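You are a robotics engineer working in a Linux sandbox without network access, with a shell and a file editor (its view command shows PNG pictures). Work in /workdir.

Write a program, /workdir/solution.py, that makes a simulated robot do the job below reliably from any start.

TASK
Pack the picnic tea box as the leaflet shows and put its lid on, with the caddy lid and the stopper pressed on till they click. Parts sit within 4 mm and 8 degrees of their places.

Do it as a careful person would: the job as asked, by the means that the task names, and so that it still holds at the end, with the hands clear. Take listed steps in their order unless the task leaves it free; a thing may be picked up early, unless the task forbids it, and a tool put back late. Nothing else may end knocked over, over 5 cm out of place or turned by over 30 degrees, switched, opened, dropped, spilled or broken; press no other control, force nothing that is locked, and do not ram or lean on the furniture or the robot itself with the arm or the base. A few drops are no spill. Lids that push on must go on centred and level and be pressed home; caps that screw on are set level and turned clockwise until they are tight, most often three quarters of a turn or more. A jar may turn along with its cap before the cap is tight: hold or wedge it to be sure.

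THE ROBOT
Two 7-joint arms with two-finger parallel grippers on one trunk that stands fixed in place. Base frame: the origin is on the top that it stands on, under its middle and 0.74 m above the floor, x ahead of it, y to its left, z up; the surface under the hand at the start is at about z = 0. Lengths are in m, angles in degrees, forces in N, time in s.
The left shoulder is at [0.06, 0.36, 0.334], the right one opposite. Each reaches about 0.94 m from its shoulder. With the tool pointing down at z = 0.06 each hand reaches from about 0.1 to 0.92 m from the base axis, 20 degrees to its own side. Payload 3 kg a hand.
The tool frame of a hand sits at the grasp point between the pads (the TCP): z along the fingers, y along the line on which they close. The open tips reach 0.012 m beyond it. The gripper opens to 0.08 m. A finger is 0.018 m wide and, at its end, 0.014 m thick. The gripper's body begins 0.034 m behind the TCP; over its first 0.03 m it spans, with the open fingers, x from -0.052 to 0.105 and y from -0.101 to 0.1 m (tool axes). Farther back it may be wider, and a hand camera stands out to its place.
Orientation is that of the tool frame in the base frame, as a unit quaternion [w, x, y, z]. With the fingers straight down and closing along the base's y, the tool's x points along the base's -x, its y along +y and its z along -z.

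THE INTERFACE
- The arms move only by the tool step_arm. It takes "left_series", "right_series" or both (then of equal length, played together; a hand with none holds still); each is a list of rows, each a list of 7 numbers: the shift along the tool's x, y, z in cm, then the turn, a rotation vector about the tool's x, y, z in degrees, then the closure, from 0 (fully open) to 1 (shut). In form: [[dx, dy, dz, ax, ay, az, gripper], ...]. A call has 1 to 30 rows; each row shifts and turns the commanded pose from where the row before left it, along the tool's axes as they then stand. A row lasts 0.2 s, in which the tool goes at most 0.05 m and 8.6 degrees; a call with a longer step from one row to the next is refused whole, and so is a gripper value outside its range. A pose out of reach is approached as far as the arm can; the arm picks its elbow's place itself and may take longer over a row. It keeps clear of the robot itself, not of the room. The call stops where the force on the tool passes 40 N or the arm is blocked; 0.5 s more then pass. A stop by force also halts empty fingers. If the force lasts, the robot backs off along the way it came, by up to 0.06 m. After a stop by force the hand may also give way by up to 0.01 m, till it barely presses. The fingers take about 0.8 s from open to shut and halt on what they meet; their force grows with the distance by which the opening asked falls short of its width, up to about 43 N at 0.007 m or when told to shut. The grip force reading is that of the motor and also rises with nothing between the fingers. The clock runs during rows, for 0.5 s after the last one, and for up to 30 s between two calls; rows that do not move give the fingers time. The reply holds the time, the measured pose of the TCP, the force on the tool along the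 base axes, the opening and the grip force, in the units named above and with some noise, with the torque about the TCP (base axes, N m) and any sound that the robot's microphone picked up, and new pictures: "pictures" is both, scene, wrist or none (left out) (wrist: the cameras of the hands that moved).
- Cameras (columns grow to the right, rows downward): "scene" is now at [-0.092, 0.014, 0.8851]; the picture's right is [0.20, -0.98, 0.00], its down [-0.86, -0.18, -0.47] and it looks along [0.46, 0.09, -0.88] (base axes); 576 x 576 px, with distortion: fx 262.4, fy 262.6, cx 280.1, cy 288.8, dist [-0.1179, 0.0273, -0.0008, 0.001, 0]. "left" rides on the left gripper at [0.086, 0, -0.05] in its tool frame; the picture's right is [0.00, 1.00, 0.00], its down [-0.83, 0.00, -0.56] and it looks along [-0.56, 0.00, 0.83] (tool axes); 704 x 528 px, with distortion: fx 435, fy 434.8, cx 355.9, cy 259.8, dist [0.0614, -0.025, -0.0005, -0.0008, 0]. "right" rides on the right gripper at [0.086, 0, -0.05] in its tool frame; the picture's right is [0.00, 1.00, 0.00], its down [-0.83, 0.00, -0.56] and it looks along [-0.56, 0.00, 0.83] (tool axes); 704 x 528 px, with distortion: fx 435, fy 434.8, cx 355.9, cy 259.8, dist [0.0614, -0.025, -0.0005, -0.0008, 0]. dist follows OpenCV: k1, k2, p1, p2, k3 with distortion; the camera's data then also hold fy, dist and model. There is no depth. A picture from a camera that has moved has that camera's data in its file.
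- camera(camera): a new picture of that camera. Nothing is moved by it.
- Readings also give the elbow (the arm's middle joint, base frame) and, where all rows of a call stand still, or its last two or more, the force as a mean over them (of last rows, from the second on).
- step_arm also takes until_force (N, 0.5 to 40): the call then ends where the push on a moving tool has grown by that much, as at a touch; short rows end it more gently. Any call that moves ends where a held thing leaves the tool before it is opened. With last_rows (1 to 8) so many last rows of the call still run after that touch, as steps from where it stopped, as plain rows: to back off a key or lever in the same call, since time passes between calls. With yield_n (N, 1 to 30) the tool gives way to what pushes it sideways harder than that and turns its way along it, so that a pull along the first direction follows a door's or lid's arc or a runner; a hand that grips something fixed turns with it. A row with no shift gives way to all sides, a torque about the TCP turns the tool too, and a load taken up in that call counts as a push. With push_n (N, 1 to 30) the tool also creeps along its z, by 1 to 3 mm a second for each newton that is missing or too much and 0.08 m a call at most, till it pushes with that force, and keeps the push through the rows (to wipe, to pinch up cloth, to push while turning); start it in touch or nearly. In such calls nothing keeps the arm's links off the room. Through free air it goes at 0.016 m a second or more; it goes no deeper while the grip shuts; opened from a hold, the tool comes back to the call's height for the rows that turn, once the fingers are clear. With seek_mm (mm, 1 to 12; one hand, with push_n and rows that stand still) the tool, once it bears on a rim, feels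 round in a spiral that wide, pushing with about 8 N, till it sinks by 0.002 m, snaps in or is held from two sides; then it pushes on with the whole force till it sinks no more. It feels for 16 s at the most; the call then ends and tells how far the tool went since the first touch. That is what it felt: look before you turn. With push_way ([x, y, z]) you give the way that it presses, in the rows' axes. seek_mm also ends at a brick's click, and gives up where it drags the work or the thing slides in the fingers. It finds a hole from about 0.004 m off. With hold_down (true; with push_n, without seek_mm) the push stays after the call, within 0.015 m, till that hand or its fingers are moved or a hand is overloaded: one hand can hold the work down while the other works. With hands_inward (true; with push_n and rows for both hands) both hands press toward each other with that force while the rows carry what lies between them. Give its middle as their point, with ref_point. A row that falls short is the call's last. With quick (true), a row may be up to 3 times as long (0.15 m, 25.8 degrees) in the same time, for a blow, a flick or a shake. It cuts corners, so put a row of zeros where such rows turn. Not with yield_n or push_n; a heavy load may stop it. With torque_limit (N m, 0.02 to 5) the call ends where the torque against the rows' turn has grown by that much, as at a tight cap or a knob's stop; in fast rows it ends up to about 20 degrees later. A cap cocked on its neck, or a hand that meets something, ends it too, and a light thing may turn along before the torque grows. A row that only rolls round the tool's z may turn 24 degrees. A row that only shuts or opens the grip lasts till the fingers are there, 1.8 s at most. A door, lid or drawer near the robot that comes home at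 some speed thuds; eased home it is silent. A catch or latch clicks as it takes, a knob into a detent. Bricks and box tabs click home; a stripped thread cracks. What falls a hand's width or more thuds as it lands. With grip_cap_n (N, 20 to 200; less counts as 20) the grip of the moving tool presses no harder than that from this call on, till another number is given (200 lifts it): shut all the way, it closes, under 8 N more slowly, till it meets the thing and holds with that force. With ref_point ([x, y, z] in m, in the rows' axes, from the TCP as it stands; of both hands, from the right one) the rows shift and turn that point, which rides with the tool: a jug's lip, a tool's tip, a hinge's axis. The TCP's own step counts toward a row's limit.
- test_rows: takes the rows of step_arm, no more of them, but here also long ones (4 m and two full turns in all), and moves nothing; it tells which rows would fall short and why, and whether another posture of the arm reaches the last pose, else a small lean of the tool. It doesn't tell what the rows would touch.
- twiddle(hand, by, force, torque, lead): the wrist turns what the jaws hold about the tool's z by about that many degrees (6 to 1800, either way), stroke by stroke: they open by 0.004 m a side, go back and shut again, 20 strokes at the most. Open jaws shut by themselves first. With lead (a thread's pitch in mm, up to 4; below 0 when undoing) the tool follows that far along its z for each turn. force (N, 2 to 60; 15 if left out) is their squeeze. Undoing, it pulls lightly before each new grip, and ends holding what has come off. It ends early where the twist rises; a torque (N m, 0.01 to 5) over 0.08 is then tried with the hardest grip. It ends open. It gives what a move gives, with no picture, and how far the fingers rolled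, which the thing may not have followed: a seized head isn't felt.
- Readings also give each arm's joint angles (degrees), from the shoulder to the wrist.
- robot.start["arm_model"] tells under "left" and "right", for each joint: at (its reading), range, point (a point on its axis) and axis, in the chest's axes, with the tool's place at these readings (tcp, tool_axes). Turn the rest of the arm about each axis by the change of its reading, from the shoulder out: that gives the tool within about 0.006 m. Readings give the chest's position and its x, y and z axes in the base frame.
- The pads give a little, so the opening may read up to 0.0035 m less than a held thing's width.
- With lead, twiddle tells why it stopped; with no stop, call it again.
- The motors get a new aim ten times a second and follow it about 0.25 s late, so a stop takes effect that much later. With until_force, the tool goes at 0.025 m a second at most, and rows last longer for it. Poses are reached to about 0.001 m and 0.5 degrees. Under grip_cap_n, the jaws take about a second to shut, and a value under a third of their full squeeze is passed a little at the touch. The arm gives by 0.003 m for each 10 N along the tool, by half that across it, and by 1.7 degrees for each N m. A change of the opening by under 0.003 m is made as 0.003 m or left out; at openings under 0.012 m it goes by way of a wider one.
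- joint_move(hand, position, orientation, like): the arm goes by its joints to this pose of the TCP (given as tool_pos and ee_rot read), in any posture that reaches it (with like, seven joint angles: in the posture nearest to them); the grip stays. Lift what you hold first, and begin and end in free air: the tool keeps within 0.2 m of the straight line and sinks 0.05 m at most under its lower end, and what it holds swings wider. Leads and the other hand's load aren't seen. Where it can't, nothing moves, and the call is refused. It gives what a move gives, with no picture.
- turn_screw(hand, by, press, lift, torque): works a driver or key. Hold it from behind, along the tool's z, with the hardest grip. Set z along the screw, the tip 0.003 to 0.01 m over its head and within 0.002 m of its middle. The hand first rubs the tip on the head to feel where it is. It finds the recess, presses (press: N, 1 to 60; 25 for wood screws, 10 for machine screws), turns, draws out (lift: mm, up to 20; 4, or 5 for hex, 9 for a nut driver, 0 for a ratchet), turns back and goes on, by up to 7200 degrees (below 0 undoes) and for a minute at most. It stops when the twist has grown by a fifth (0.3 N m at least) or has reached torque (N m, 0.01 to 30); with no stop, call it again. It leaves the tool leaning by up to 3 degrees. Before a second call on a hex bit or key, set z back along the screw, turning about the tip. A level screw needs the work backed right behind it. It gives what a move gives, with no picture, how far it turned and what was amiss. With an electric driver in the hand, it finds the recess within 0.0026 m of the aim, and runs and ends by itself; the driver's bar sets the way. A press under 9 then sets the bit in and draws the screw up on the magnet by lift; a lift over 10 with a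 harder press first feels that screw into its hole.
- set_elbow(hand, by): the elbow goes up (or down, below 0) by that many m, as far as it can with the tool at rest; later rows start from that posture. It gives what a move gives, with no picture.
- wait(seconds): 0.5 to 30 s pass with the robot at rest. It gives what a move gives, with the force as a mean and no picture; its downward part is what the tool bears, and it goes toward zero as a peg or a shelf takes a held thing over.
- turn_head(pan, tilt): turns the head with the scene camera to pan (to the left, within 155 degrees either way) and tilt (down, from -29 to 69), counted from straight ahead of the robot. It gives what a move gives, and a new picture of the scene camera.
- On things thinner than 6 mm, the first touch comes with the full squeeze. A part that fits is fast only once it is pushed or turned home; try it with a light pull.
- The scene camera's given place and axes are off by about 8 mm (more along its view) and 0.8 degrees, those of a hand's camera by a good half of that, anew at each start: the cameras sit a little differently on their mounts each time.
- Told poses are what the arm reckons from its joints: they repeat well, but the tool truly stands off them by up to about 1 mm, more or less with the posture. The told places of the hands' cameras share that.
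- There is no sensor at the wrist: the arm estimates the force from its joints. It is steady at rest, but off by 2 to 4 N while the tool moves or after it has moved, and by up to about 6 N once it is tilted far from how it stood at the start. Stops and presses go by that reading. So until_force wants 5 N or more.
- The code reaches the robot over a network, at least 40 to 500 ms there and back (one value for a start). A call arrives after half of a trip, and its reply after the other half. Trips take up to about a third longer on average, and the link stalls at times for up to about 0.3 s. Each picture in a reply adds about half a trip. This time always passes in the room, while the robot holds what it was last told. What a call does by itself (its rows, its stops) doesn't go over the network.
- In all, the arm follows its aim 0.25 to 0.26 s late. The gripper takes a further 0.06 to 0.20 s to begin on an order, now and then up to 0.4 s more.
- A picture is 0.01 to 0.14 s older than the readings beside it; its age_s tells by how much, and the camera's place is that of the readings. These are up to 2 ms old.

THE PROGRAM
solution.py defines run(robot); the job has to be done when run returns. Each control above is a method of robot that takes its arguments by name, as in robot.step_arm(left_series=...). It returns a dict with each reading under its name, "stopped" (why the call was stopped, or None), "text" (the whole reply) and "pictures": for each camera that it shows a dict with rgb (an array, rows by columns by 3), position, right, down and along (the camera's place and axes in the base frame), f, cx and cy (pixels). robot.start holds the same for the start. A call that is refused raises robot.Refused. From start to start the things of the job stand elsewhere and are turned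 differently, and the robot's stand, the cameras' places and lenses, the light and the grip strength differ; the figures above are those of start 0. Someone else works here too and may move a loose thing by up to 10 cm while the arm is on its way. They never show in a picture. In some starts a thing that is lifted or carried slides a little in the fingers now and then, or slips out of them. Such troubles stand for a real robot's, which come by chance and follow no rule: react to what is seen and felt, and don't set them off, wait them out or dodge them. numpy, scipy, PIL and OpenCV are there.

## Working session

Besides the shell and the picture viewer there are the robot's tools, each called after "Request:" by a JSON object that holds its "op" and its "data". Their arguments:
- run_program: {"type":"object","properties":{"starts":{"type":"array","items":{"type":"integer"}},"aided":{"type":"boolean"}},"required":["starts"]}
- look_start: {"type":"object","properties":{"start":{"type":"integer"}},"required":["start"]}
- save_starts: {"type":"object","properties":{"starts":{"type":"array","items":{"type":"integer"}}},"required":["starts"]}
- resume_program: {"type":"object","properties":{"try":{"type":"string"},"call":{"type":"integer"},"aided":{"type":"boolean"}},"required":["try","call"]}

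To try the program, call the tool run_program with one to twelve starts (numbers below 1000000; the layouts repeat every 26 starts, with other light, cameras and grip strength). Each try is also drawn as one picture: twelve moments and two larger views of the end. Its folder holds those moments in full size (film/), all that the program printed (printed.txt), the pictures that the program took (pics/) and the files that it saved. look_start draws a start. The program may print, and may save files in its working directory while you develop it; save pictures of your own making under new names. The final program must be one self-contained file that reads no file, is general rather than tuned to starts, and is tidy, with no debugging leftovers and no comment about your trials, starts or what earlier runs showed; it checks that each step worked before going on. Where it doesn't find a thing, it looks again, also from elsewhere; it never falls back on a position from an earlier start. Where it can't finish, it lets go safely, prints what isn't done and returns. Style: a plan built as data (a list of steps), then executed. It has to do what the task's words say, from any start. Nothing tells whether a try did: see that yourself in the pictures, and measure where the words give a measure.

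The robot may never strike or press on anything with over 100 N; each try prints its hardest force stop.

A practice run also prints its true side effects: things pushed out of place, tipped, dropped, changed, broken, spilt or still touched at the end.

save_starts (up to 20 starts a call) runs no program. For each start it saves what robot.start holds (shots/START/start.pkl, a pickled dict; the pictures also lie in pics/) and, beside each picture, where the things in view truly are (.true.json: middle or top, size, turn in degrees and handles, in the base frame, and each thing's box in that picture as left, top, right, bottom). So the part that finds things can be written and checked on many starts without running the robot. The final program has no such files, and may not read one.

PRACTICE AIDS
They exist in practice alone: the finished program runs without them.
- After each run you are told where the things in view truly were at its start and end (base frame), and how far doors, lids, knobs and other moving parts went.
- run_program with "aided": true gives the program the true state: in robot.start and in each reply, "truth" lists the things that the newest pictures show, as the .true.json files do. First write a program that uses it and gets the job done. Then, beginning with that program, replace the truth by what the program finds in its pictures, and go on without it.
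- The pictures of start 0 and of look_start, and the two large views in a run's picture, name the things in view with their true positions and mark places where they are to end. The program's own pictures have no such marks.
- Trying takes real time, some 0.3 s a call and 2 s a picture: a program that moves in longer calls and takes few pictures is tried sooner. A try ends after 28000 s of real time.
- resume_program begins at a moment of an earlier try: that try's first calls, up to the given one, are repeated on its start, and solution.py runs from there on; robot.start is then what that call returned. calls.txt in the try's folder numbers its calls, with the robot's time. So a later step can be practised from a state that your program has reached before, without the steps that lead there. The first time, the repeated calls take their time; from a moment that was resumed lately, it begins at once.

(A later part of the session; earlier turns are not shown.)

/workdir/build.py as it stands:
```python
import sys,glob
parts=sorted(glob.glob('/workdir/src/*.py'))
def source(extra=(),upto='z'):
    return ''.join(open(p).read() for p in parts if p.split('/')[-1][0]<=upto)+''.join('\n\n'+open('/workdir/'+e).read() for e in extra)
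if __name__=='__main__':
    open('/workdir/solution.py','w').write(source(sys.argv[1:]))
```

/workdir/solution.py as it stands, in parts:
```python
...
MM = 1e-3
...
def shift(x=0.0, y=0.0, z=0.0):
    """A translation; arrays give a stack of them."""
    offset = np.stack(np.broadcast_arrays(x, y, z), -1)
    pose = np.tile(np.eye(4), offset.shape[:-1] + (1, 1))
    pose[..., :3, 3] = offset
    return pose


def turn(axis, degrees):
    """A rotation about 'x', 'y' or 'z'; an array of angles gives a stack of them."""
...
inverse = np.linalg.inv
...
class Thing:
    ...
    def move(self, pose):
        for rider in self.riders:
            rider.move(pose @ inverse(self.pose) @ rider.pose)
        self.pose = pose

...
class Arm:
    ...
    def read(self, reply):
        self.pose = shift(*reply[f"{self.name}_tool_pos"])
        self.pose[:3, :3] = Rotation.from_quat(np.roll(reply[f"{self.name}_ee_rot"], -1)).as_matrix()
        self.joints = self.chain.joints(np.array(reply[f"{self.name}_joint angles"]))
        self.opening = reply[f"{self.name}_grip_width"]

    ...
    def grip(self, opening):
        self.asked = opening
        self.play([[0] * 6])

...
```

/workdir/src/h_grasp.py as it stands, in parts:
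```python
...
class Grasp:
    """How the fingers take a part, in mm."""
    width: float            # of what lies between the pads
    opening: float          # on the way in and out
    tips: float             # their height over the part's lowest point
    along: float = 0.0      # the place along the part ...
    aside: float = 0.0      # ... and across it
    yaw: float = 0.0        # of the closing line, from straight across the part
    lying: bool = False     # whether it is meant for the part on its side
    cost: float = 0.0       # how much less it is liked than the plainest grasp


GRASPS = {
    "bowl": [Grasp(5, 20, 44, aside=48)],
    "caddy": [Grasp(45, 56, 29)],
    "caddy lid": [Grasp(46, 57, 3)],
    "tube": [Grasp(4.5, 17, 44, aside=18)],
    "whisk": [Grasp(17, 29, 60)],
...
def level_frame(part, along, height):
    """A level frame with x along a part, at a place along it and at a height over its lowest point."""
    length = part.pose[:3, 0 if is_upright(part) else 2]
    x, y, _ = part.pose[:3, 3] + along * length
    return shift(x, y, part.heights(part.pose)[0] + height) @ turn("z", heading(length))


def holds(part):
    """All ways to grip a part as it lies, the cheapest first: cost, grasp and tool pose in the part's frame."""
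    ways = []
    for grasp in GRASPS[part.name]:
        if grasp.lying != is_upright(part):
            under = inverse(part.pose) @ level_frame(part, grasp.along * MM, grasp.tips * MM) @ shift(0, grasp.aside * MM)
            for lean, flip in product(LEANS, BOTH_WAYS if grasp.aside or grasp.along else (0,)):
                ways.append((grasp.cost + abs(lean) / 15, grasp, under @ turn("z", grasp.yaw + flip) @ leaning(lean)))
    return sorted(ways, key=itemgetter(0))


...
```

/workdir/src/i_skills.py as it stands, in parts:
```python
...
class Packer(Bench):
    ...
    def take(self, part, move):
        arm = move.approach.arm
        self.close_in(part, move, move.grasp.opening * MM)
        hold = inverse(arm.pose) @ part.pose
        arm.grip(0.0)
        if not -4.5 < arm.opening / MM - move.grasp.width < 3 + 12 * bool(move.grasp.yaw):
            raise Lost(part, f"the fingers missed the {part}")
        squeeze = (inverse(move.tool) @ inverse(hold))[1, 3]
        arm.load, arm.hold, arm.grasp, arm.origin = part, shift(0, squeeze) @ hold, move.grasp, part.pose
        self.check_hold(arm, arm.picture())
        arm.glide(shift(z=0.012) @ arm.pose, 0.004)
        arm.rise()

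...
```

```bash
cd /workdir; cat dev_truth.py dev_log.py dev_probe.py lg rv.py t_hold.py; ls runs
```

```text
import json,pickle,time
NAMES={'picnic tea box':'box','picnic tea bowl':'bowl','red tea caddy':'caddy','red caddy lid':'caddy lid','brown whisk tube':'tube','picnic whisk':'whisk','blue sweet flask':'flask','straw stopper':'stopper','inner tea tray':'tray','tea scoop case':'scoop case','tea box lid':'lid','tea box leaflet':'leaflet'}
def truth_pose(thing,t):
    c=t['centre']
    if thing.name=='leaflet': return shift(c[0],c[1],0)@turn('z',t['yaw'])@shift(0,-0.0965)
    if thing.name=='stopper' and t['tilt']>45: return shift(*c)@turn('z',t['yaw'])@turn('y',90)@shift(0,0,-0.0145)
    return shift(c[0],c[1],t['foot_top_z'][0])@turn('z',t['yaw'])
def take_truth(things,truth):
    for t in truth:
        if t['name'] in NAMES: things[NAMES[t['name']]].pose=truth_pose(things[NAMES[t['name']]],t)
class Spy:
    def __init__(s,robot):
        s.r=robot; s.start=robot.start; s.Refused=robot.Refused; s.last=robot.start; s.moves=[]
    def __getattr__(s,n):
        f=getattr(s.r,n)
        def g(**k):
            before={h:s.last[h+'_joint angles'] for h in ('left','right')}
            try: rep=f(**k)
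            except s.Refused as e:
                s.moves.append((n,k,before,None)); raise
            if 'left_joint angles' in rep:
                if n=='joint_move': s.moves.append((n,k,before,rep[k['hand']+'_joint angles'],rep['time']-s.last['time']))
                s.last=rep
            return rep
        return g
import traceback
np.set_printoptions(precision=1,suppress=True,linewidth=250)
LOG=open('log.txt','w'); REC=[]; STATE={'n':0,'t':0,'truth':{},'step':'survey'}
def L(*a): print(*a,file=LOG,flush=True)
def mvec(m): return np.r_[m[:3,3]*1000,np.degrees(Rotation.from_matrix(m[:3,:3]).as_rotvec())]
def terr(thing,pose=None):
    pose=thing.pose if pose is None else pose
    t=STATE['truth'].get(thing.name)
    if t is None or pose is None: return ''
    c=carry(pose,[thing.middle])[0]; tilt=angle_between(pose[:3,2],UP)
    yaw='' if len(thing.spins)>4 else ' dyaw %.1f'%((heading(pose[:3,0])-t['yaw']+90)%180-90 if len(thing.spins)>1 else (heading(pose[:3,0])-t['yaw']+180)%360-180)
    return 'err %s tilt %.1f/%s%s'%((c-t['centre'])*1000,tilt,t['tilt'],yaw)+('' if t['n']==STATE['n'] else ' (old)')
class Spy2:
    def __init__(s,robot):
        s.r=robot; s.start=robot.start; s.Refused=robot.Refused; s.note(robot.start)
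    def note(s,rep):
        for t in rep.get('truth') or []:
            if t['name'] in NAMES: STATE['truth'][NAMES[t['name']]]=dict(t,n=STATE['n'])
    def __getattr__(s,n):
        f=getattr(s.r,n)
        def g(**k):
            STATE['n']+=1
            try: rep=f(**k)
            except s.Refused as e:
                L(STATE['n'],n,'REFUSED',e); raise
            s.note(rep); STATE['t']=rep.get('time',STATE['t'])
            h=k.get('hand') or ('left' if 'left_series' in k else 'right' if 'right_series' in k else None)
            if h:
                o={a:b for a,b in k.items() if a in('until_force','push_n','seek_mm','yield_n')}
                extra=[l for l in rep['text'].split('\n') if l.strip() and 'joints allow' not in l and not l.startswith(('left_','right_','time','chest','head'))]
                L(STATE['n'],'%.0fs'%STATE['t'],n[:4],h[0],len(k.get(h+'_series',[])),o or '','p',np.array(rep[h+'_tool_pos'])*1000,'F',np.array(rep[h+'_ft_force']),'w %.1f'%(rep[h+'_grip_width']*1000),'g %.0f'%rep[h+'_grasp_force'],'STOP '+rep['stopped'].replace('the force on the tool changed by as much as was asked; the commanded pose now lies on the row\'s line, as far along as the tool got','touch') if rep['stopped'] else '',' | '.join(e for e in extra if not e.startswith('stopped in'))[:400],{a:b for a,b in rep.items() if 'sound' in a} or '')
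            return rep
        return g
def wrap(owner,name,before=None,after=None):
    f=owner[name] if isinstance(owner,dict) else getattr(owner,name)
    def g(*a,**k):
        c=before(*a,**k) if before else None; t=time.process_time(); r=f(*a,**k)
        if after: after(c,r,time.process_time()-t,*a,**k)
        return r
    if isinstance(owner,dict): owner[name]=g
    else: setattr(owner,name,g)
def snap(arm): return {t.name:t.pose for t in arm.scene if t.pose is not None}
def on_picture(c,p,dt,arm):
    p.n=STATE['n']
    REC.append(dict(n=p.n,hand=arm.name,tool=arm.pose,opening=arm.opening,mount=arm.mount,poses=snap(arm),load=arm.load and arm.load.name,step=STATE['step'],shot={a:b for a,b in p.shot.items() if a!='rgb'},truth=[t for t in STATE['truth'].values() if t['n']==p.n]))
    L(p.n,'picture',arm.name[0])
wrap(Arm,'picture',after=on_picture)
def on_refit(old,r,dt,self,picture,thing,leeway,slide=12,frame=None):
    d=(carry(thing.pose,[thing.middle])[0]-carry(old,[thing.middle])[0])*1000
    L('   refit',thing,r,'sup %.2f/%.0f like %.2f'%(*support([picture],thing),likeness([picture],thing)),'moved',d,mvec(thing.pose@inverse(old))[3:],terr(thing),'hold %s'%mvec(inverse(picture.arm.pose)@thing.pose)[:3] if frame is not None else '')
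    REC[-1].setdefault('after',{})[thing.name]=thing.pose
wrap(Bench,'refit',lambda self,picture,thing,*a,**k:thing.pose,on_refit)
wrap(Bench,'accept',after=lambda c,r,dt,self,thing,sure,pose:L('   accept',thing,'%.2f'%sure,terr(thing,pose)))
wrap(Bench,'calibrate',after=lambda c,r,dt,self,arm,p:L('   mount',arm.name,mvec(arm.mount),terr(self.things['box'])))
def on_plan(c,m,dt,arms,part,*a): L('   plan',part,m and (m.approach.arm.name,'lean %.0f'%angle_between((part.pose@m.tool)[:3,2],-UP),'score %.1f'%m.score,m.grasp,m.push),'%.0fs'%dt)
wrap(globals(),'plan_carry',after=on_plan); wrap(globals(),'plan_push',after=on_plan)
def on_step(self,step): STATE['step']=step.part; L('=== STEP',step.part,STATE['n'],'%.0fs'%STATE['t'])
wrap(Packer,'perform',on_step)
def on_release(self,arm,pose): L('   release',arm.load,'z %.1f'%(arm.load.pose[2,3]*1000),'in box',mvec(inverse(self.things['box'].pose)@arm.load.pose)[:3])
wrap(Packer,'let_go',on_release)
wrap(Packer,'note',lambda self,s:L('!!! SETBACK',repr(s)))
def on_feel(c,rep,dt,arm,pose,*a,**k):
    if not rep['stopped']: L('      off',(arm.pose-pose)[:3,3]*1000,'%.1f'%np.linalg.norm(mvec(inverse(pose)@arm.pose)[3:]))
wrap(Arm,'feel',after=on_feel)
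_fit=fit
def fit(pictures,thing,leeway,slide=12,frame=None,**k):
    old=thing.pose; r=_fit(pictures,thing,leeway,slide,frame,**k)
    if frame is not None:
        t=STATE['truth'].get(thing.name); c=carry(inverse(frame),[carry(old,[thing.middle])[0],thing.centre])*1000
        L('   hold',thing,'%.2f/%.0f'%r,'mv',c[1]-c[0],mvec(inverse(frame)@thing.pose@inverse(old)@frame)[3:],*(['true-hold',carry(inverse(frame),[t['centre']])[0]*1000-c[0],'tilt %.1f/%s'%(angle_between(old[:3,2],UP),t['tilt'])] if t and t['n']==STATE['n'] and not slide else []))
        REC[-1].setdefault('after',{})[thing.name]=old
    return r
wrap(Packer,'insert',after=lambda c,r,dt,self,arm,step,spin:L('   INSERT',step.part,step.holder,r,mvec(inverse(self.seat(step))@arm.load.pose)[:3]))
_run=run
def run(robot):
    try: _run(Spy2(robot))
    except Exception: L(traceback.format_exc()); print(traceback.format_exc()[-100:])
    finally:
        L('END %.0fs cpu %.0f'%(STATE['t'],time.process_time())); pickle.dump(REC,open('rec.pkl','wb'))
_insert=Packer.insert
def insert(self,arm,step,spin):
    if step.part not in ('caddy','whisk') and step.part+step.holder not in STATE:
        STATE[step.part+step.holder]=1; seat=self.seat(step)@spin; out=[]
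        k=int(abs(self.box.pose[0,3]*1e4))
        for d in (2,3.5):
            for j in range(2):
                a=90*(k%2)+180*j; o=self.seat(step)[:3,:3]@turn('z',a)[:3,0]*d*MM
                arm.glide(shift(*o)@shift(z=(step.depth+5)*MM)@seat@inverse(arm.hold),0.005,until_force=8)
                arm.glide(shift(*o)@shift(z=(step.depth+2.5)*MM)@seat@inverse(arm.hold),0.005,until_force=8)
                p0=mvec(inverse(self.seat(step))@arm.load.pose)[:2]
                arm.bear_down((step.depth+(7 if not step.pressed else 0))*MM,6,1.5*MM)
                L('   PROBE',step.part,step.holder,p0,'->',mvec(inverse(self.seat(step))@arm.load.pose)[:3])
                if d==3.5 and j==1 and not step.pressed:
                    rep=arm.play([[0]*6]*3,push_n=8,seek_mm=5,push_way=(-UP@arm.pose[:3,:3]).tolist())
                    L('   SEEK',step.part,step.holder,'->',mvec(inverse(self.seat(step))@arm.load.pose)[:3],rep['stopped'])
                    arm.picture()
                arm.glide(shift(z=(step.depth+8)*MM+seat[2,3]-arm.load.pose[2,3])@arm.pose,0.005)
            if step.pressed: break
        if not step.covers:
            arm.rise(); self.check_holder(arm.picture(),self.things[step.holder])
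    return _insert(self,arm,step,spin)
Packer.insert=insert
#!/bin/bash
# lg RUN_START 'from' 'to'
f=$(printf "/workdir/runs/%03d_start%s/log.txt" ${1%_*} ${1#*_})
awk -v a="$2" -v b="$3" '$0~a{p=1} p&&b!=""&&$0~b{exit} p' $f | grep -v "^[0-9]* [0-9]*s join.* g [0-9]* *$" | sed -e 's/  */ /g' -e 's/\[ /[/g' -e "s/{'until_force': \([0-9]*\)}/uf\1/" -e 's/stopped in row \([0-9]*\) ([a-z]* hand)/r\1/' -e 's/Grasp(width=[0-9.]*, opening=[0-9.]*, //' -e 's/ step / /' -e 's/ refit//' | awk '/picture/{printf "%s pic",$1; next} {print}' | cut -c1-${4:-210}
"""rv.py RUN n[:thing,thing] ... -> tmp/a.png"""
from vis import *
def recs(run):
    run=run if '/' in run else glob.glob('/workdir/runs/%03d_start%s'%(int(run.split('_')[0]),run.split('_')[1]))[0]
    idx=pickle.load(open(run+'/rec.pkl','rb')); files=sorted(f for f in glob.glob(run+'/pics/*.png') if '/000_' not in f)
    for e,f in zip(idx,files): e['file']=f
    return idx
def restore(e,after=True,W=[]):
    if not W: W.extend(world())
    things,arms=W
    for t in things.values(): t.pose=e['poses'].get(t.name); t.riders=[]
    if after:
        for n,p in e.get('after',{}).items(): things[n].pose=p
    arms[e['hand']].mount=e['mount']
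    return things,pic(e,arms)
if __name__=='__main__':
    ims=[]; 
    for a in sys.argv[1:]:
        if '_' in a.split(':')[0]: R={e['n']:e for e in recs(a)}; continue
        n,*rest=a.split(':'); e=R[int(n)]; things,p=restore(e)
        names=[x.replace('-',' ') for x in rest[0].split(',') if x] if rest else list(e.get('after',{}))
        crop=len(rest)>1
        im=draw(p,[things[k] for k in names],crop=528 if crop else None)
        if crop: im=np.pad(im,((0,0),(88,88),(0,0)))
        cv2.putText(im,a,(5,20),0,0.7,(0,255,255),2); ims.append(im)
    sheet(ims,2 if len(ims)>1 else 1)
from rv import *
np.set_printoptions(precision=1)
import collections
out=collections.defaultdict(list)
for run in sys.argv[2:]:
  for r in sorted(glob.glob('/workdir/runs/%03d_start*'%int(run))):
    R=recs(r); last=None
    for e in R:
        if e['load']!=last: k=0
        last=e['load']
        if not last or last not in sys.argv[1].split(','): continue
        k+=1; t=[t for t in e['truth'] if NAMES[t['name']]==last]
        if k==1: line=[]; out[last].append((r[-11:],e['opening']*1000,line))
        if t and k<4: line.append('%s t%d'%(carry(inverse(e['tool']),[t[0]['centre']])[0]*1000,t[0]['tilt']))
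for n in out:
    for r,o,l in out[n]: print(n,r,'%.1f'%o,*l)
003_start0
004_start0
005_start0
006_start0
006_start1
006_start2
006_start3
007_start0
008_start0
008_start1
008_start10
008_start11
008_start2
008_start3
008_start4
008_start5
008_start6
008_start7
008_start8
008_start9
009_start12
009_start13
009_start14
009_start15
009_start16
009_start17
009_start18
009_start19
009_start20
009_start21
009_start22
009_start23
010_start0
010_start1
010_start3
010_start4
011_start0
011_start1
011_start3
011_start4
011_start5
011_start7
```

View /workdir/start0/pics/000_scene.png

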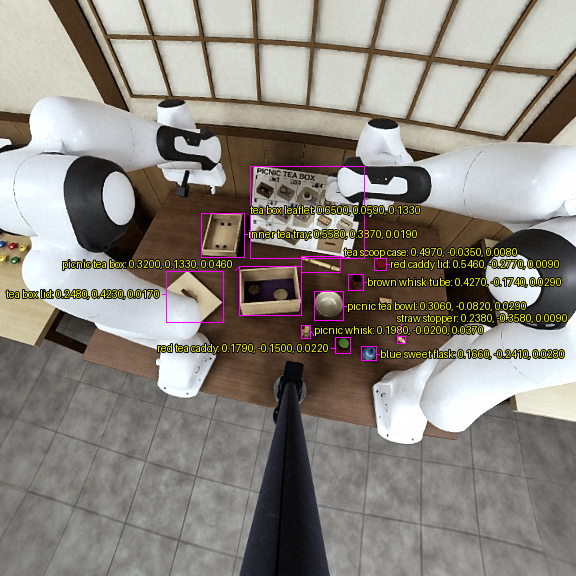

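```bash
cd /workdir; python - <<'E'
import re
p='src/h_grasp.py'; s=open(p).read()
s=s.replace('''    yaw: float = 0.0        # of the closing line, from straight across the part
''','''    cant: float = 0.0       # of the fingers, to lie along a wall that flares
    yaw: float = 0.0        # of the closing line, from straight across the part
''')
s=s.replace('Grasp(5, 20, 44, aside=48)','Grasp(5, 20, 44.5, aside=46.8, cant=2)').replace('aside=18)','aside=17.7)')
s=s.replace('''            under = inverse(part.pose) @ level_frame(part, grasp.along * MM, grasp.tips * MM) @ shift(0, grasp.aside * MM)
''','''            under = inverse(part.pose) @ level_frame(part, grasp.along * MM, grasp.tips * MM)
            under = under @ shift(0, grasp.aside * MM) @ turn("x", -grasp.cant)
''')
open(p,'w').write(s)
p='src/i_skills.py'; s=open(p).read()
s=s.replace('''        hold = inverse(arm.pose) @ part.pose
        arm.grip(0.0)''','''        miss = (inverse(arm.pose) @ part.pose @ move.tool)[:3, 3] * [1, 0, 1]  # The fingers centre it along y.
        arm.grip(0.0)''')
s=s.replace('''        squeeze = (inverse(move.tool) @ inverse(hold))[1, 3]
        arm.load, arm.hold, arm.grasp, arm.origin = part, shift(0, squeeze) @ hold, move.grasp, part.pose
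''','''        arm.load, arm.hold, arm.grasp, arm.origin = part, shift(*miss) @ inverse(move.tool), move.grasp, part.pose
''')
open(p,'w').write(s)
E
python build.py dev_truth.py dev_log.py dev_probe.py; python -c "import ast;ast.parse(open('solution.py').read())"
```

```text
(no output)
```

Request:
{"op": "run_program", "data": {"starts": [0,1,3,4,5,7], "aided": true}}

```text
start 0: the program ran to its end; ended at 757 s after 336 calls; force stops 0; side effects: none; picture: runs/012_start0/film.png
truly, at the start (base frame, m): picnic tea box middle [0.32, 0.133, 0.046], turned 106.0 degrees; picnic tea bowl middle [0.306, -0.082, 0.029], turned 32.0 degrees; red tea caddy middle [0.179, -0.15, 0.022], turned 147.0 degrees; brown whisk tube middle [0.427, -0.174, 0.029], turned 147.0 degrees; picnic whisk middle [0.198, -0.02, 0.037], turned 169.0 degrees; blue sweet flask middle [0.166, -0.241, 0.028], turned -4.0 degrees; inner tea tray middle [0.558, 0.387, 0.019], turned 8.0 degrees; tea scoop case middle [0.497, -0.035, 0.008], turned 80.0 degrees; tea box lid middle [0.248, 0.423, 0.017], turned 60.0 degrees; red caddy lid middle [0.546, -0.277, 0.009], turned -68.0 degrees; straw stopper middle [0.238, -0.358, 0.009], turned -152.0 degrees; tea box leaflet middle [0.65, 0.059, 0.133], turned -90.0 degrees
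truly, at the end (base frame, m): picnic tea box middle [0.32, 0.127, 0.046], turned 103.0 degrees; picnic tea bowl middle [0.328, 0.088, 0.036], turned 106.0 degrees; red tea caddy middle [0.329, 0.092, 0.044], turned -154.0 degrees; brown whisk tube middle [0.276, 0.178, 0.036], turned 132.0 degrees; picnic whisk middle [0.276, 0.179, 0.048], turned -75.0 degrees; blue sweet flask middle [0.336, 0.19, 0.035], turned -76.0 degrees; tea scoop case middle [0.497, -0.035, 0.008], turned 80.0 degrees; tea box lid middle [0.248, 0.423, 0.017], turned 60.0 degrees; red caddy lid middle [0.329, 0.092, 0.066], turned -21.0 degrees; straw stopper middle [0.238, -0.358, 0.009], turned -152.0 degrees; tea box leaflet middle [0.65, 0.059, 0.133], turned -90.0 degrees
the left hand cannot look at the stopper
the left hand cannot look at the stopper
the left hand cannot look at the stopper
the left hand cannot look at the stopper
the left hand cannot look at the stopper
the left hand cannot look at the stopper
the left hand cannot look at the stopper
the left hand cannot look at the stopper
not done: stopper

start 1: the program ran to its end; ended at 1803 s after 816 calls; force stops 0; side effects: cb lid is still touched; picture: runs/012_start1/film.png
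truly, at the start (base frame, m): picnic tea box middle [0.365, -0.058, 0.046], turned -95.0 degrees; picnic tea bowl middle [0.197, -0.183, 0.029], turned -77.0 degrees; red tea caddy middle [0.29, -0.611, 0.022], turned 149.0 degrees; brown whisk tube middle [0.344, -0.345, 0.029], turned 96.0 degrees; picnic whisk middle [0.485, -0.031, 0.037], turned 177.0 degrees; blue sweet flask middle [0.34, -0.266, 0.028], turned 137.0 degrees; inner tea tray middle [0.417, 0.194, 0.019], turned 35.0 degrees; tea scoop case middle [0.513, -0.441, 0.008], turned -77.0 degrees; tea box lid middle [0.13, 0.177, 0.017], turned 24.0 degrees; red caddy lid middle [0.356, -0.431, 0.009], turned -2.0 degrees; straw stopper middle [0.526, -0.227, 0.009], turned -41.0 degrees; tea box leaflet middle [0.678, -0.177, 0.133], turned -92.0 degrees
truly, at the end (base frame, m): picnic tea box middle [0.348, -0.053, 0.046], turned -98.0 degrees; inner tea tray middle [0.347, -0.053, 0.105], turned 82.0 degrees; tea scoop case middle [0.347, -0.053, 0.104], turned -98.0 degrees; tea box lid middle [0.132, 0.177, 0.017], turned 24.0 degrees
the tube does not go into its place
the tray is not where it was
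the tray does not go into its place
the scoop case slipped out of the fingers
the left hand fell short
the left hand fell short
the left hand fell short
the left hand fell short
the left hand fell short
the left hand fell short
the left hand fell short
the left hand fell short
not done: lid

start 3: the program ran to its end; ended at 1385 s after 727 calls; force stops 0; side effects: none; picture: runs/012_start3/film.png
truly, at the start (base frame, m): picnic tea box middle [0.228, -0.071, 0.046], turned 171.0 degrees; picnic tea bowl middle [0.42, -0.262, 0.029], turned -66.0 degrees; red tea caddy middle [0.481, -0.547, 0.022], turned 57.0 degrees; brown whisk tube middle [0.23, -0.282, 0.029], turned 53.0 degrees; picnic whisk middle [0.497, -0.049, 0.037], turned 173.0 degrees; blue sweet flask middle [0.232, -0.187, 0.028], turned 82.0 degrees; inner tea tray middle [0.531, 0.171, 0.019], turned 173.0 degrees; tea scoop case middle [0.256, -0.44, 0.008], turned 179.0 degrees; tea box lid middle [0.182, 0.207, 0.017], turned -170.0 degrees; straw stopper middle [0.504, -0.144, 0.009], turned -46.0 degrees; tea box leaflet middle [0.659, -0.161, 0.133], turned -89.0 degrees
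truly, at the end (base frame, m): picnic tea box middle [0.228, -0.085, 0.046], turned 171.0 degrees; picnic tea bowl middle [0.268, -0.089, 0.036], turned 64.0 degrees; red tea caddy middle [0.268, -0.091, 0.044], turned 99.0 degrees; brown whisk tube middle [0.164, -0.107, 0.036], turned 125.0 degrees; picnic whisk middle [0.164, -0.107, 0.048], turned 100.0 degrees; blue sweet flask middle [0.174, -0.046, 0.035], turned -55.0 degrees; inner tea tray middle [0.228, -0.085, 0.105], turned 171.0 degrees; tea box lid middle [0.229, -0.085, 0.135], turned 171.0 degrees; red caddy lid middle [0.268, -0.091, 0.066], turned -120.0 degrees
the tray does not go into its place
the lid does not go into its place

start 4: the program ran to its end; ended at 1281 s after 706 calls; force stops 0; side effects: none; picture: runs/012_start4/film.png
truly, at the start (base frame, m): picnic tea box middle [0.447, 0.101, 0.046], turned 65.0 degrees; picnic tea bowl middle [0.221, -0.055, 0.029], turned -19.0 degrees; red tea caddy middle [0.275, 0.118, 0.022], turned 117.0 degrees; brown whisk tube middle [0.092, -0.138, 0.029], turned -15.0 degrees; picnic whisk middle [0.269, -0.361, 0.037], turned 154.0 degrees; blue sweet flask middle [0.202, -0.249, 0.028], turned 174.0 degrees; inner tea tray middle [0.555, 0.438, 0.019], turned 81.0 degrees; tea scoop case middle [0.449, -0.166, 0.008], turned 93.0 degrees; tea box lid middle [0.256, 0.367, 0.017], turned -170.0 degrees; red caddy lid middle [0.309, -0.202, 0.009], turned 17.0 degrees; straw stopper middle [0.324, -0.058, 0.009], turned 4.0 degrees; tea box leaflet middle [0.689, 0.05, 0.133], turned -90.0 degrees
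truly, at the end (base frame, m): picnic tea box middle [0.448, 0.094, 0.046], turned 63.0 degrees; inner tea tray middle [0.448, 0.096, 0.105], turned -117.0 degrees; tea box lid middle [0.448, 0.097, 0.135], turned 63.0 degrees
the tray is not where it was
the tray is not where it was
the tray does not go into its place
the tray is not where it was

start 5: the program ran to its end; ended at 520 s after 285 calls; force stops 0; side effects: none; picture: runs/012_start5/film.png
truly, at the start (base frame, m): picnic tea box middle [0.327, -0.163, 0.046], turned -1.0 degrees; picnic tea bowl middle [0.266, -0.325, 0.029], turned 67.0 degrees; red tea caddy middle [0.48, -0.365, 0.022], turned -16.0 degrees; brown whisk tube middle [0.505, -0.201, 0.029], turned 152.0 degrees; blue sweet flask middle [0.396, -0.381, 0.028], turned -61.0 degrees; inner tea tray middle [0.486, 0.05, 0.019], turned -104.0 degrees; tea scoop case middle [0.482, -0.496, 0.008], turned 100.0 degrees; tea box lid middle [0.208, 0.084, 0.017], turned 75.0 degrees; red caddy lid middle [0.279, -0.637, 0.009], turned -127.0 degrees; straw stopper middle [0.39, -0.664, 0.009], turned -159.0 degrees; tea box leaflet middle [0.669, -0.301, 0.133], turned -90.0 degrees
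truly, at the end (base frame, m): picnic tea box middle [0.321, -0.161, 0.046], turned 0.0 degrees; picnic tea bowl middle [0.282, -0.162, 0.036], turned 100.0 degrees; red tea caddy middle [0.281, -0.162, 0.044], turned 30.0 degrees; brown whisk tube middle [0.379, -0.131, 0.036], turned 159.0 degrees; picnic whisk middle [0.34, -0.503, 0.013], turned 99.0 degrees; blue sweet flask middle [0.396, -0.381, 0.028], turned -61.0 degrees; inner tea tray middle [0.486, 0.05, 0.019], turned -104.0 degrees; tea scoop case middle [0.482, -0.496, 0.008], turned 100.0 degrees; tea box lid middle [0.208, 0.084, 0.017], turned 75.0 degrees; red caddy lid middle [0.281, -0.162, 0.066], turned -45.0 degrees; straw stopper middle [0.39, -0.664, 0.009], turned -159.0 degrees
the whisk slipped out of the fingers
the whisk is not where it was
the whisk is not where it was
no hand can bring the whisk to its place
no hand can bring the whisk to its place
no hand can bring the whisk to its place
no hand can bring the whisk to its place
no hand can bring the whisk to its place
not done: whisk

start 7: the program ran to its end; ended at 736 s after 399 calls; force stops 0; side effects: none; picture: runs/012_start7/film.png
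truly, at the start (base frame, m): picnic tea box middle [0.381, -0.231, 0.046], turned 14.0 degrees; picnic tea bowl middle [0.293, -0.428, 0.029], turned 1.0 degrees; red tea caddy middle [0.542, -0.517, 0.022], turned -112.0 degrees; brown whisk tube middle [0.168, -0.221, 0.029], turned -148.0 degrees; picnic whisk middle [0.492, -0.426, 0.037], turned -84.0 degrees; blue sweet flask middle [0.428, -0.473, 0.028], turned 56.0 degrees; inner tea tray middle [0.384, 0.141, 0.019], turned 95.0 degrees; tea scoop case middle [0.227, -0.705, 0.008], turned -23.0 degrees; tea box lid middle [0.186, 0.029, 0.017], turned 70.0 degrees; tea box leaflet middle [0.669, -0.236, 0.133], turned -92.0 degrees
truly, at the end (base frame, m): picnic tea box middle [0.384, -0.234, 0.046], turned 14.0 degrees; picnic tea bowl middle [0.347, -0.246, 0.036], turned 16.0 degrees; red tea caddy middle [0.345, -0.247, 0.044], turned -95.0 degrees; brown whisk tube middle [0.434, -0.19, 0.036], turned 8.0 degrees; picnic whisk middle [0.435, -0.189, 0.048], turned -24.0 degrees; blue sweet flask middle [0.447, -0.248, 0.035], turned 28.0 degrees; inner tea tray middle [0.384, 0.141, 0.019], turned 95.0 degrees; tea scoop case middle [0.227, -0.705, 0.008], turned -23.0 degrees; tea box lid middle [0.186, 0.029, 0.017], turned 70.0 degrees; red caddy lid middle [0.345, -0.247, 0.066], turned 88.0 degrees; straw stopper middle [0.365, -0.595, 0.022], turned -32.0 degrees
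the stopper is not where it was
no hand can bring the stopper to its place
no hand can bring the stopper to its place
no hand can bring the stopper to its place
no hand can bring the stopper to its place
no hand can bring the stopper to its place
no hand can bring the stopper to its place
not done: stopper
```

```bash
cd /workdir; for s in 0 1 3 4 5 7; do echo "--- $s"; grep -E "PROBE|SEEK|INSERT|SETBACK" runs/012_start$s/log.txt | sed -e 's/  */ /g' -e 's/\[ /[/g' | cut -c1-150 | uniq | awk '{printf "%s;", $0} /INSERT|SETBACK/{print ""}' | sed -e 's/ PROBE [a-z]* \(case \|lid \)\?[a-z]* / /g'; done
```

```text
--- 0
 [1.3 -0.4] -> [1.5 -0.8 1.5]; [-1.6 -0.3] -> [-1. -0.8 1.3]; [3.6 -0.5] -> [3.9 -0.8 8.8]; [-3.8 0.9] -> [-3.1 0.5 7.9]; SEEK bowl box -> [-6.1 2. 0.3] None; INSERT bowl box True [-0.3 0.2 1.1];
 INSERT caddy bowl True [0.7 0. -0.6];
 [0.2 2. ] -> [0.5 2.5 8.2]; [-0.3 -2.3] -> [-0.7 -2.4 3.7]; INSERT caddy lid caddy True [0.4 0.7 1.6];
 [1.8 0.6] -> [1.6 0.3 4.3]; [-2.4 0. ] -> [-2.1 -0. 4. ]; [3.2 -0.8] -> [3.4 -1.1 8.3]; [-4.2 0.6] -> [-3.9 0.3 8. ]; SEEK tube box -> [0.4 -1.3 0.1] None; INSERT tube box True [0. -1.3 0.1];
 INSERT whisk tube True [0.8 0.7 0. ];
 [2.1 0.2] -> [1.9 0.2 0.4]; [-2.4 0.2] -> [-1.2 -0.1 6.3]; [2.9 -0.4] -> [3.4 0.3 0.2]; [-3.5 -0. ] -> [-3.6 -0.2 8. ]; SEEK flask box -> [-1.2 1.9 -0.5] stopped in row 3 (left hand): it sank and bears again, or is held from two sides; the commanded pose is now the mea; INSERT flask box True [0.2 0.4 -0.3];
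!!! SETBACK Setback('the left hand cannot look at the stopper');
--- 1
 [1.8 -0.6] -> [1.6 -0.6 5.5]; [-1.4 0.6] -> [-2. 0.3 0.1]; [3.2 -0.4] -> [3.8 -0.3 7.7]; [-4.2 -1.2] -> [-3.8 -1. 8.1]; SEEK bowl box -> [-2.1 -6.2 -1. ] None; INSERT bowl box True [0.1 0.3 2.4];
 INSERT caddy bowl True [-0.2 -0.4 -0.4];
 [1.2 0.3] -> [1.5 0.1 3. ]; [-1.8 0.3] -> [-1.7 0.2 2.9]; INSERT caddy lid caddy True [0.2 0.6 2.4];
 [-0.4 2.4] -> [-0.2 2.8 0.1]; [0.2 -1.6] -> [0.6 -1.3 4.2]; [0.5 3.5] -> [0.7 3.1 6.3]; [-0.2 -3.7] -> [-0.4 -3.8 8.1]; SEEK tube box -> [-1.8 -0.5 0. ] stopped in row 3 (left hand): it sank and bears again, or is held from two sides; the commanded pose is now the meas; INSERT tube box False [0.2 -0.1 3.7];
 INSERT tube box False [0.5 0.8 3.7];
 INSERT tube box False [-0.1 0.3 4.2];
!!! SETBACK Setback('the tube does not go into its place');
 INSERT tube box True [0.2 0.6 -0. ];
 INSERT whisk tube True [-0.1 0. 0.1];
 [-0.3 2.4] -> [0.6 2.4 -0.1]; [0. -2.4] -> [0. -2.1 8.7]; [-0.2 4.1] -> [0.3 4.1 8. ]; [0.8 -2.6] -> [0.9 -2.3 8.8]; SEEK flask box -> [0.6 -2.3 0.4] stopped in row 3 (left hand): it sank and bears again, or is held from two sides; the commanded pose is now the meas; INSERT flask box True [0.2 0.2 0.3];
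 [-0.3 1.6] -> [-0.3 1.2 0.8]; [-0.2 -2. ] -> [-0.4 -0.6 0.5]; [-0.1 3.6] -> [0.2 3.6 11.5]; [0.6 -2.8] -> [0.6 -3.4 11.6]; SEEK stopper stand -> [-1.5 -0.4 0.7] stopped in row 3 (right hand): it sank and bears again, or is held from two sides; the commanded pose is now th; INSERT stopper stand True [0.3 -0.3 0.6];
 [2.6 0.2] -> [2. -0.7 2.3]; [-2.3 -0.5] -> [-1.9 -0.3 10.5]; INSERT stopper flask True [-0.1 -0.1 1. ];
!!! SETBACK Lost('the tray is not where it was');
 [1.9 0.2] -> [0.9 -0.1 3.9]; [-1.5 -0.2] -> [-2.1 0. 4.7]; [3.6 -0.1] -> [3.5 -0.2 7.2]; [-3.4 -0.6] -> [-3.2 -0.3 4.5]; SEEK tray box -> [2. -1.3 3.4] None; INSERT tray box False [-0.7 0.4 10.1];
 INSERT tray box False [0.5 -0.3 9.6];
 INSERT tray box False [-0.4 0.3 9.8];
!!! SETBACK Setback('the tray does not go into its place');
 INSERT tray box False [-0.2 -0.4 3.4];
 INSERT tray box True [0.8 -0.1 0.7];
!!! SETBACK Lost('the scoop case slipped out of the fingers');
 [1.2 0.3] -> [1.7 -0.1 2. ]; [-2. -0.] -> [-2.5 -0.2 2. ]; [2.8 0.3] -> [3.5 -0.3 2.1]; [-3.7 -0.2] -> [-3.4 0.1 2. ]; SEEK scoop case tray -> [-1.5 5.5 1.7] None; INSERT scoop case tray True [-0.3 0.2 2. ];
!!! SETBACK Setback('the left hand fell short');
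--- 3
 [1.8 -0.4] -> [1.9 0.4 1.4]; [-1.6 0. ] -> [-1.9 -0.3 1.3]; [3.4 -0.1] -> [3.5 -0.2 8.9]; [-3.7 0.6] -> [-3.4 0.4 7.9]; SEEK bowl box -> [-3.5 0.4 1.3] stopped in row 3 (left hand): it sank and bears again, or is held from two sides; the commanded pose is now the measu; INSERT bowl box True [-0.1 1. 1.2];
 INSERT caddy bowl True [-0.8 0.7 -0.7];
 [2.3 0.3] -> [2.3 0.1 3. ]; [-1.8 -0.5] -> [-1.9 -0.8 5.5]; INSERT caddy lid caddy True [-0.6 -1.3 2.5];
 [1.7 -0.8] -> [1.5 0.3 3.9]; [-2.1 -0.4] -> [-1.8 -0. 3.8]; [3.4 -0. ] -> [3.3 -0.1 8. ]; [-3.2 -0.1] -> [-2.9 -0.1 7.9]; SEEK tube box -> [-1.9 -1.4 0.1] stopped in row 3 (left hand): it sank and bears again, or is held from two sides; the commanded pose is now the meas; INSERT tube box True [0.5 0. 0. ];
 INSERT whisk tube True [-0.7 0. 0.1];
 [1.9 -0.4] -> [1.8 -0.1 0.2]; [-2.4 -0.1] -> [-2.1 -0. 0.2]; [3.3 -0.8] -> [2.6 -0.2 0.2]; [-2.9 0.1] -> [-2.7 0.2 7.3]; SEEK flask box -> [-1.6 -0.8 -0.1] stopped in row 3 (left hand): it sank and bears again, or is held from two sides; the commanded pose is now the me; INSERT flask box True [0.3 -0.6 0.3];
 [0.8 2.8] -> [0.6 2.8 11.5]; [-0.4 -2.6] -> [-0.3 -2.7 11.5]; [-0.1 3.8] -> [0. 3.6 11.2]; [-0.2 -3.5] -> [-0.4 -3.8 11.4]; SEEK stopper stand -> [1.3 0.4 0.4] stopped in row 3 (right hand): it sank and bears again, or is held from two sides; the commanded pose is now the ; INSERT stopper stand True [0.8 0.3 0.4];
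 [-0.1 2. ] -> [0.4 2.5 2.8]; [-0.4 -1.6] -> [-0.3 -1.4 2.9]; INSERT stopper flask True [0.4 -0.1 0.4];
 [1.7 0.6] -> [1. 0.1 3.1]; [-1.8 0.3] -> [-1.4 -0.3 0.3]; [4.4 0.2] -> [4.3 -0.1 3.2]; [-3.7 -0.1] -> [-2.3 0.2 3.4]; SEEK tray box -> [-2. 5.3 -1. ] None; INSERT tray box False [0.2 -0.2 4.9];
 INSERT tray box False [-0.1 0. 5.3];
 INSERT tray box False [0.7 1.1 5.4];
!!! SETBACK Setback('the tray does not go into its place');
 INSERT tray box True [-0.3 0. 1.6];
 [-0.7 1.5] -> [-0.4 1.4 3.5]; [0.3 -1.5] -> [0.1 -1.7 2. ]; [-0.2 3. ] -> [0.2 3.4 5.9]; [0.5 -3.7] -> [0.7 -3.3 4.7]; SEEK scoop case tray -> [5. -6.8 1.9] None; INSERT scoop case tray True [-0.9 -0.4 2.1];
 [0.1 2.7] -> [-0.4 3. 5. ]; [-0.7 -2.2] -> [-0.8 -1.4 0.2]; [0.5 2.9] -> [0.3 3.6 5.1]; [-0.2 -4.2] -> [0.7 -3.1 3.8]; SEEK lid tray -> [-4.5 -6.8 -0.7] None; INSERT lid tray False [0.3 0.7 5.5];
 INSERT lid tray False [-0.3 0.2 5.3];
 INSERT lid tray False [0.2 0.3 5. ];
!!! SETBACK Setback('the lid does not go into its place');
 INSERT lid tray True [1. -0. 0.3];
--- 4
 [-1.2 1.8] -> [-0.6 1.9 1.1]; [0.2 -1.2] -> [-0.1 -1.8 1.1]; [-0.3 3.9] -> [0. 3.9 9.1]; [-0.1 -3. ] -> [0.5 -2.7 0.9]; SEEK bowl box -> [1.4 -11.9 0.1] None; INSERT bowl box True [-0.5 0.5 1.2];
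 INSERT caddy bowl True [0. -0.1 -0.9];
 [0.8 1.3] -> [0.8 1.5 3.1]; [0. -2.4] -> [0.4 -2.6 8.1]; INSERT caddy lid caddy True [0.6 -0.1 0.6];
 [0.6 2.4] -> [0.4 1.4 3.5]; [-0.1 -1.6] -> [-0. -1.7 -0.1]; [-0.4 3. ] -> [-0.5 2.6 3.8]; [0.6 -3.4] -> [0.5 -3.6 7.8]; SEEK tube box -> [-1.2 0.7 -0.1] stopped in row 3 (left hand): it sank and bears again, or is held from two sides; the commanded pose is now the meas; INSERT tube box True [-0.1 -0. 0.1];
 INSERT whisk tube True [0.7 0.5 -0.1];
 [2.6 0. ] -> [2.5 -0.4 0.1]; [-2.1 -1.1] -> [-1.3 -0.6 0.2]; [4. 0.4] -> [3.8 0.3 0.2]; [-2.7 0. ] -> [-2.8 -0.4 8.1]; SEEK flask box -> [-2.5 -3.2 0.7] stopped in row 3 (left hand): it sank and bears again, or is held from two sides; the commanded pose is now the mea; INSERT flask box False [-0.4 0. 6.9];
 INSERT flask box False [0.9 -0.3 6.7];
 INSERT flask box True [-0.3 -0.2 1. ];
 [2.7 -0.3] -> [1.2 -0. 7.6]; [-1.8 0.4] -> [-0.8 -0. 0.1]; [3.4 0.6] -> [3.6 0.4 11.1]; [-2.7 -0.1] -> [-1.5 -0.1 8.8]; SEEK stopper stand -> [-0.9 -0.3 0.2] stopped in row 3 (right hand): it sank and bears again, or is held from two sides; the commanded pose is now th; INSERT stopper stand True [0.7 -0.1 0.1];
 [2.3 -0.1] -> [2. -0.5 2.4]; [-1.6 -0.4] -> [-1.5 -0.5 1.9]; INSERT stopper flask True [-0. 0.2 0.4];
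!!! SETBACK Lost('the tray is not where it was');
 [1.7 -0.6] -> [1.5 -0.8 0.2]; [-1.9 0.5] -> [-1.4 -0.1 3.4]; [3. -0.6] -> [2.9 -0.9 5.6]; [-3.2 -0.5] -> [-3.6 -1.3 3.2]; SEEK tray box -> [5.8 3.6 -1. ] None; INSERT tray box False [0. -0.7 4.6];
 INSERT tray box False [0.3 -0.9 4.9];
 INSERT tray box False [0.2 -0.6 5. ];
!!! SETBACK Setback('the tray does not go into its place');
!!! SETBACK Lost('the tray is not where it was');
 INSERT tray box True [0.8 -0.7 2.7];
 [-0.2 2.4] -> [0.1 2.2 3. ]; [0. -2.] -> [-0.7 -1.4 1.7]; [-0.1 2.7] -> [0.1 2.8 4.7]; [0.3 -3.5] -> [-0.2 -2.3 1.9]; SEEK scoop case tray -> [5.5 -2.2 1.6] None; INSERT scoop case tray True [0.3 0.3 1.6];
 [-0.6 1.8] -> [-0.9 2.1 2.5]; [0.2 -2. ] -> [-0.4 -1. 4.5]; [-0.2 3.7] -> [0.1 3.8 5.6]; [-0.8 -4.3] -> [-0.9 -3.6 5.7]; SEEK lid tray -> [0.9 -9.9 3.6] None; INSERT lid tray True [0.8 0.3 -0.4];
--- 5
 [1.4 -0.4] -> [2.4 -0.4 2.7]; [-2.4 0.4] -> [-1.7 0.4 2.9]; [4.1 0.2] -> [4. 0.2 10.4]; [-2.4 0.1] -> [-2.7 -0.2 2.8]; SEEK bowl box -> [-2.6 -6.2 2.2] None; INSERT bowl box True [0.2 0.5 2.9];
 INSERT caddy bowl True [-0.5 -0.2 -0.9];
 [-0.8 2. ] -> [-0.5 1.9 2.6]; [-0.4 -2.2] -> [-0. -2.1 9. ]; INSERT caddy lid caddy True [0.8 0. 1.4];
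 [2.3 0.6] -> [1.9 0.1 6.1]; [-2.6 -0.1] -> [-1.6 -0. 3.8]; [2.9 0.1] -> [3.2 0.1 7.8]; [-3. -0.4] -> [-2.6 0.3 4. ]; SEEK tube box -> [-3.4 9.8 -0.3] None; INSERT tube box True [0.1 -0.1 -0.1];
!!! SETBACK Lost('the whisk slipped out of the fingers');
!!! SETBACK Lost('the whisk is not where it was');
!!! SETBACK Setback('no hand can bring the whisk to its place');
--- 7
 [-0.6 1.9] -> [-0.2 2. 0.8]; [0. -2.1] -> [0. -2.5 6.9]; [-0.5 3.2] -> [-0.2 3.4 7.9]; [-0.1 -3.6] -> [0.3 -3.1 6.3]; SEEK bowl box -> [5.4 -0.5 -0.7] None; INSERT bowl box True [-0.1 -0.8 0.5];
 INSERT caddy bowl True [0.4 0.5 -1.1];
 [2.6 -0.5] -> [3.2 0. 6.9]; [-2. -0.3] -> [-1.7 0.1 2.1]; INSERT caddy lid caddy True [0.6 0.3 1. ];
 [2.3 0.2] -> [1. -0.4 6.4]; [-2. 0.2] -> [-1.4 -0.5 0.1]; [3.5 0.5] -> [3.5 -0.1 8.1]; [-3.4 0.1] -> [-3.4 -0.5 4.1]; SEEK tube box -> [-2.2 3.6 -0.7] stopped in row 3 (left hand): it sank and bears again, or is held from two sides; the commanded pose is now the meas; INSERT tube box True [0.5 -0.6 3. ];
 INSERT whisk tube True [-0.4 -0. -0.6];
 [-0.9 2.5] -> [0.2 1.8 -0.1]; [0.1 -2.5] -> [0.1 -2.4 7.1]; [-0. 3.2] -> [0. 2.7 0.1]; [0.5 -3.4] -> [0.1 -2.9 8.1]; SEEK flask box -> [-0.1 -1.8 -0.1] stopped in row 3 (right hand): it sank and bears again, or is held from two sides; the commanded pose is now the m; INSERT flask box True [-0.2 -0.6 -0.2];
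 [-0.2 2. ] -> [0.2 1.2 0.8]; [-0.1 -1.5] -> [-0.7 -0.6 0.8]; [0.4 3.2] -> [0.2 3.4 11.1]; [0.4 -3.3] -> [0.6 -3.2 11.1]; SEEK stopper stand -> [-1. 0.6 0.8] stopped in row 3 (right hand): it sank and bears again, or is held from two sides; the commanded pose is now the ; INSERT stopper stand True [-0.2 -0.2 0.7];
!!! SETBACK Lost('the stopper is not where it was');
!!! SETBACK Setback('no hand can bring the stopper to its place');
```

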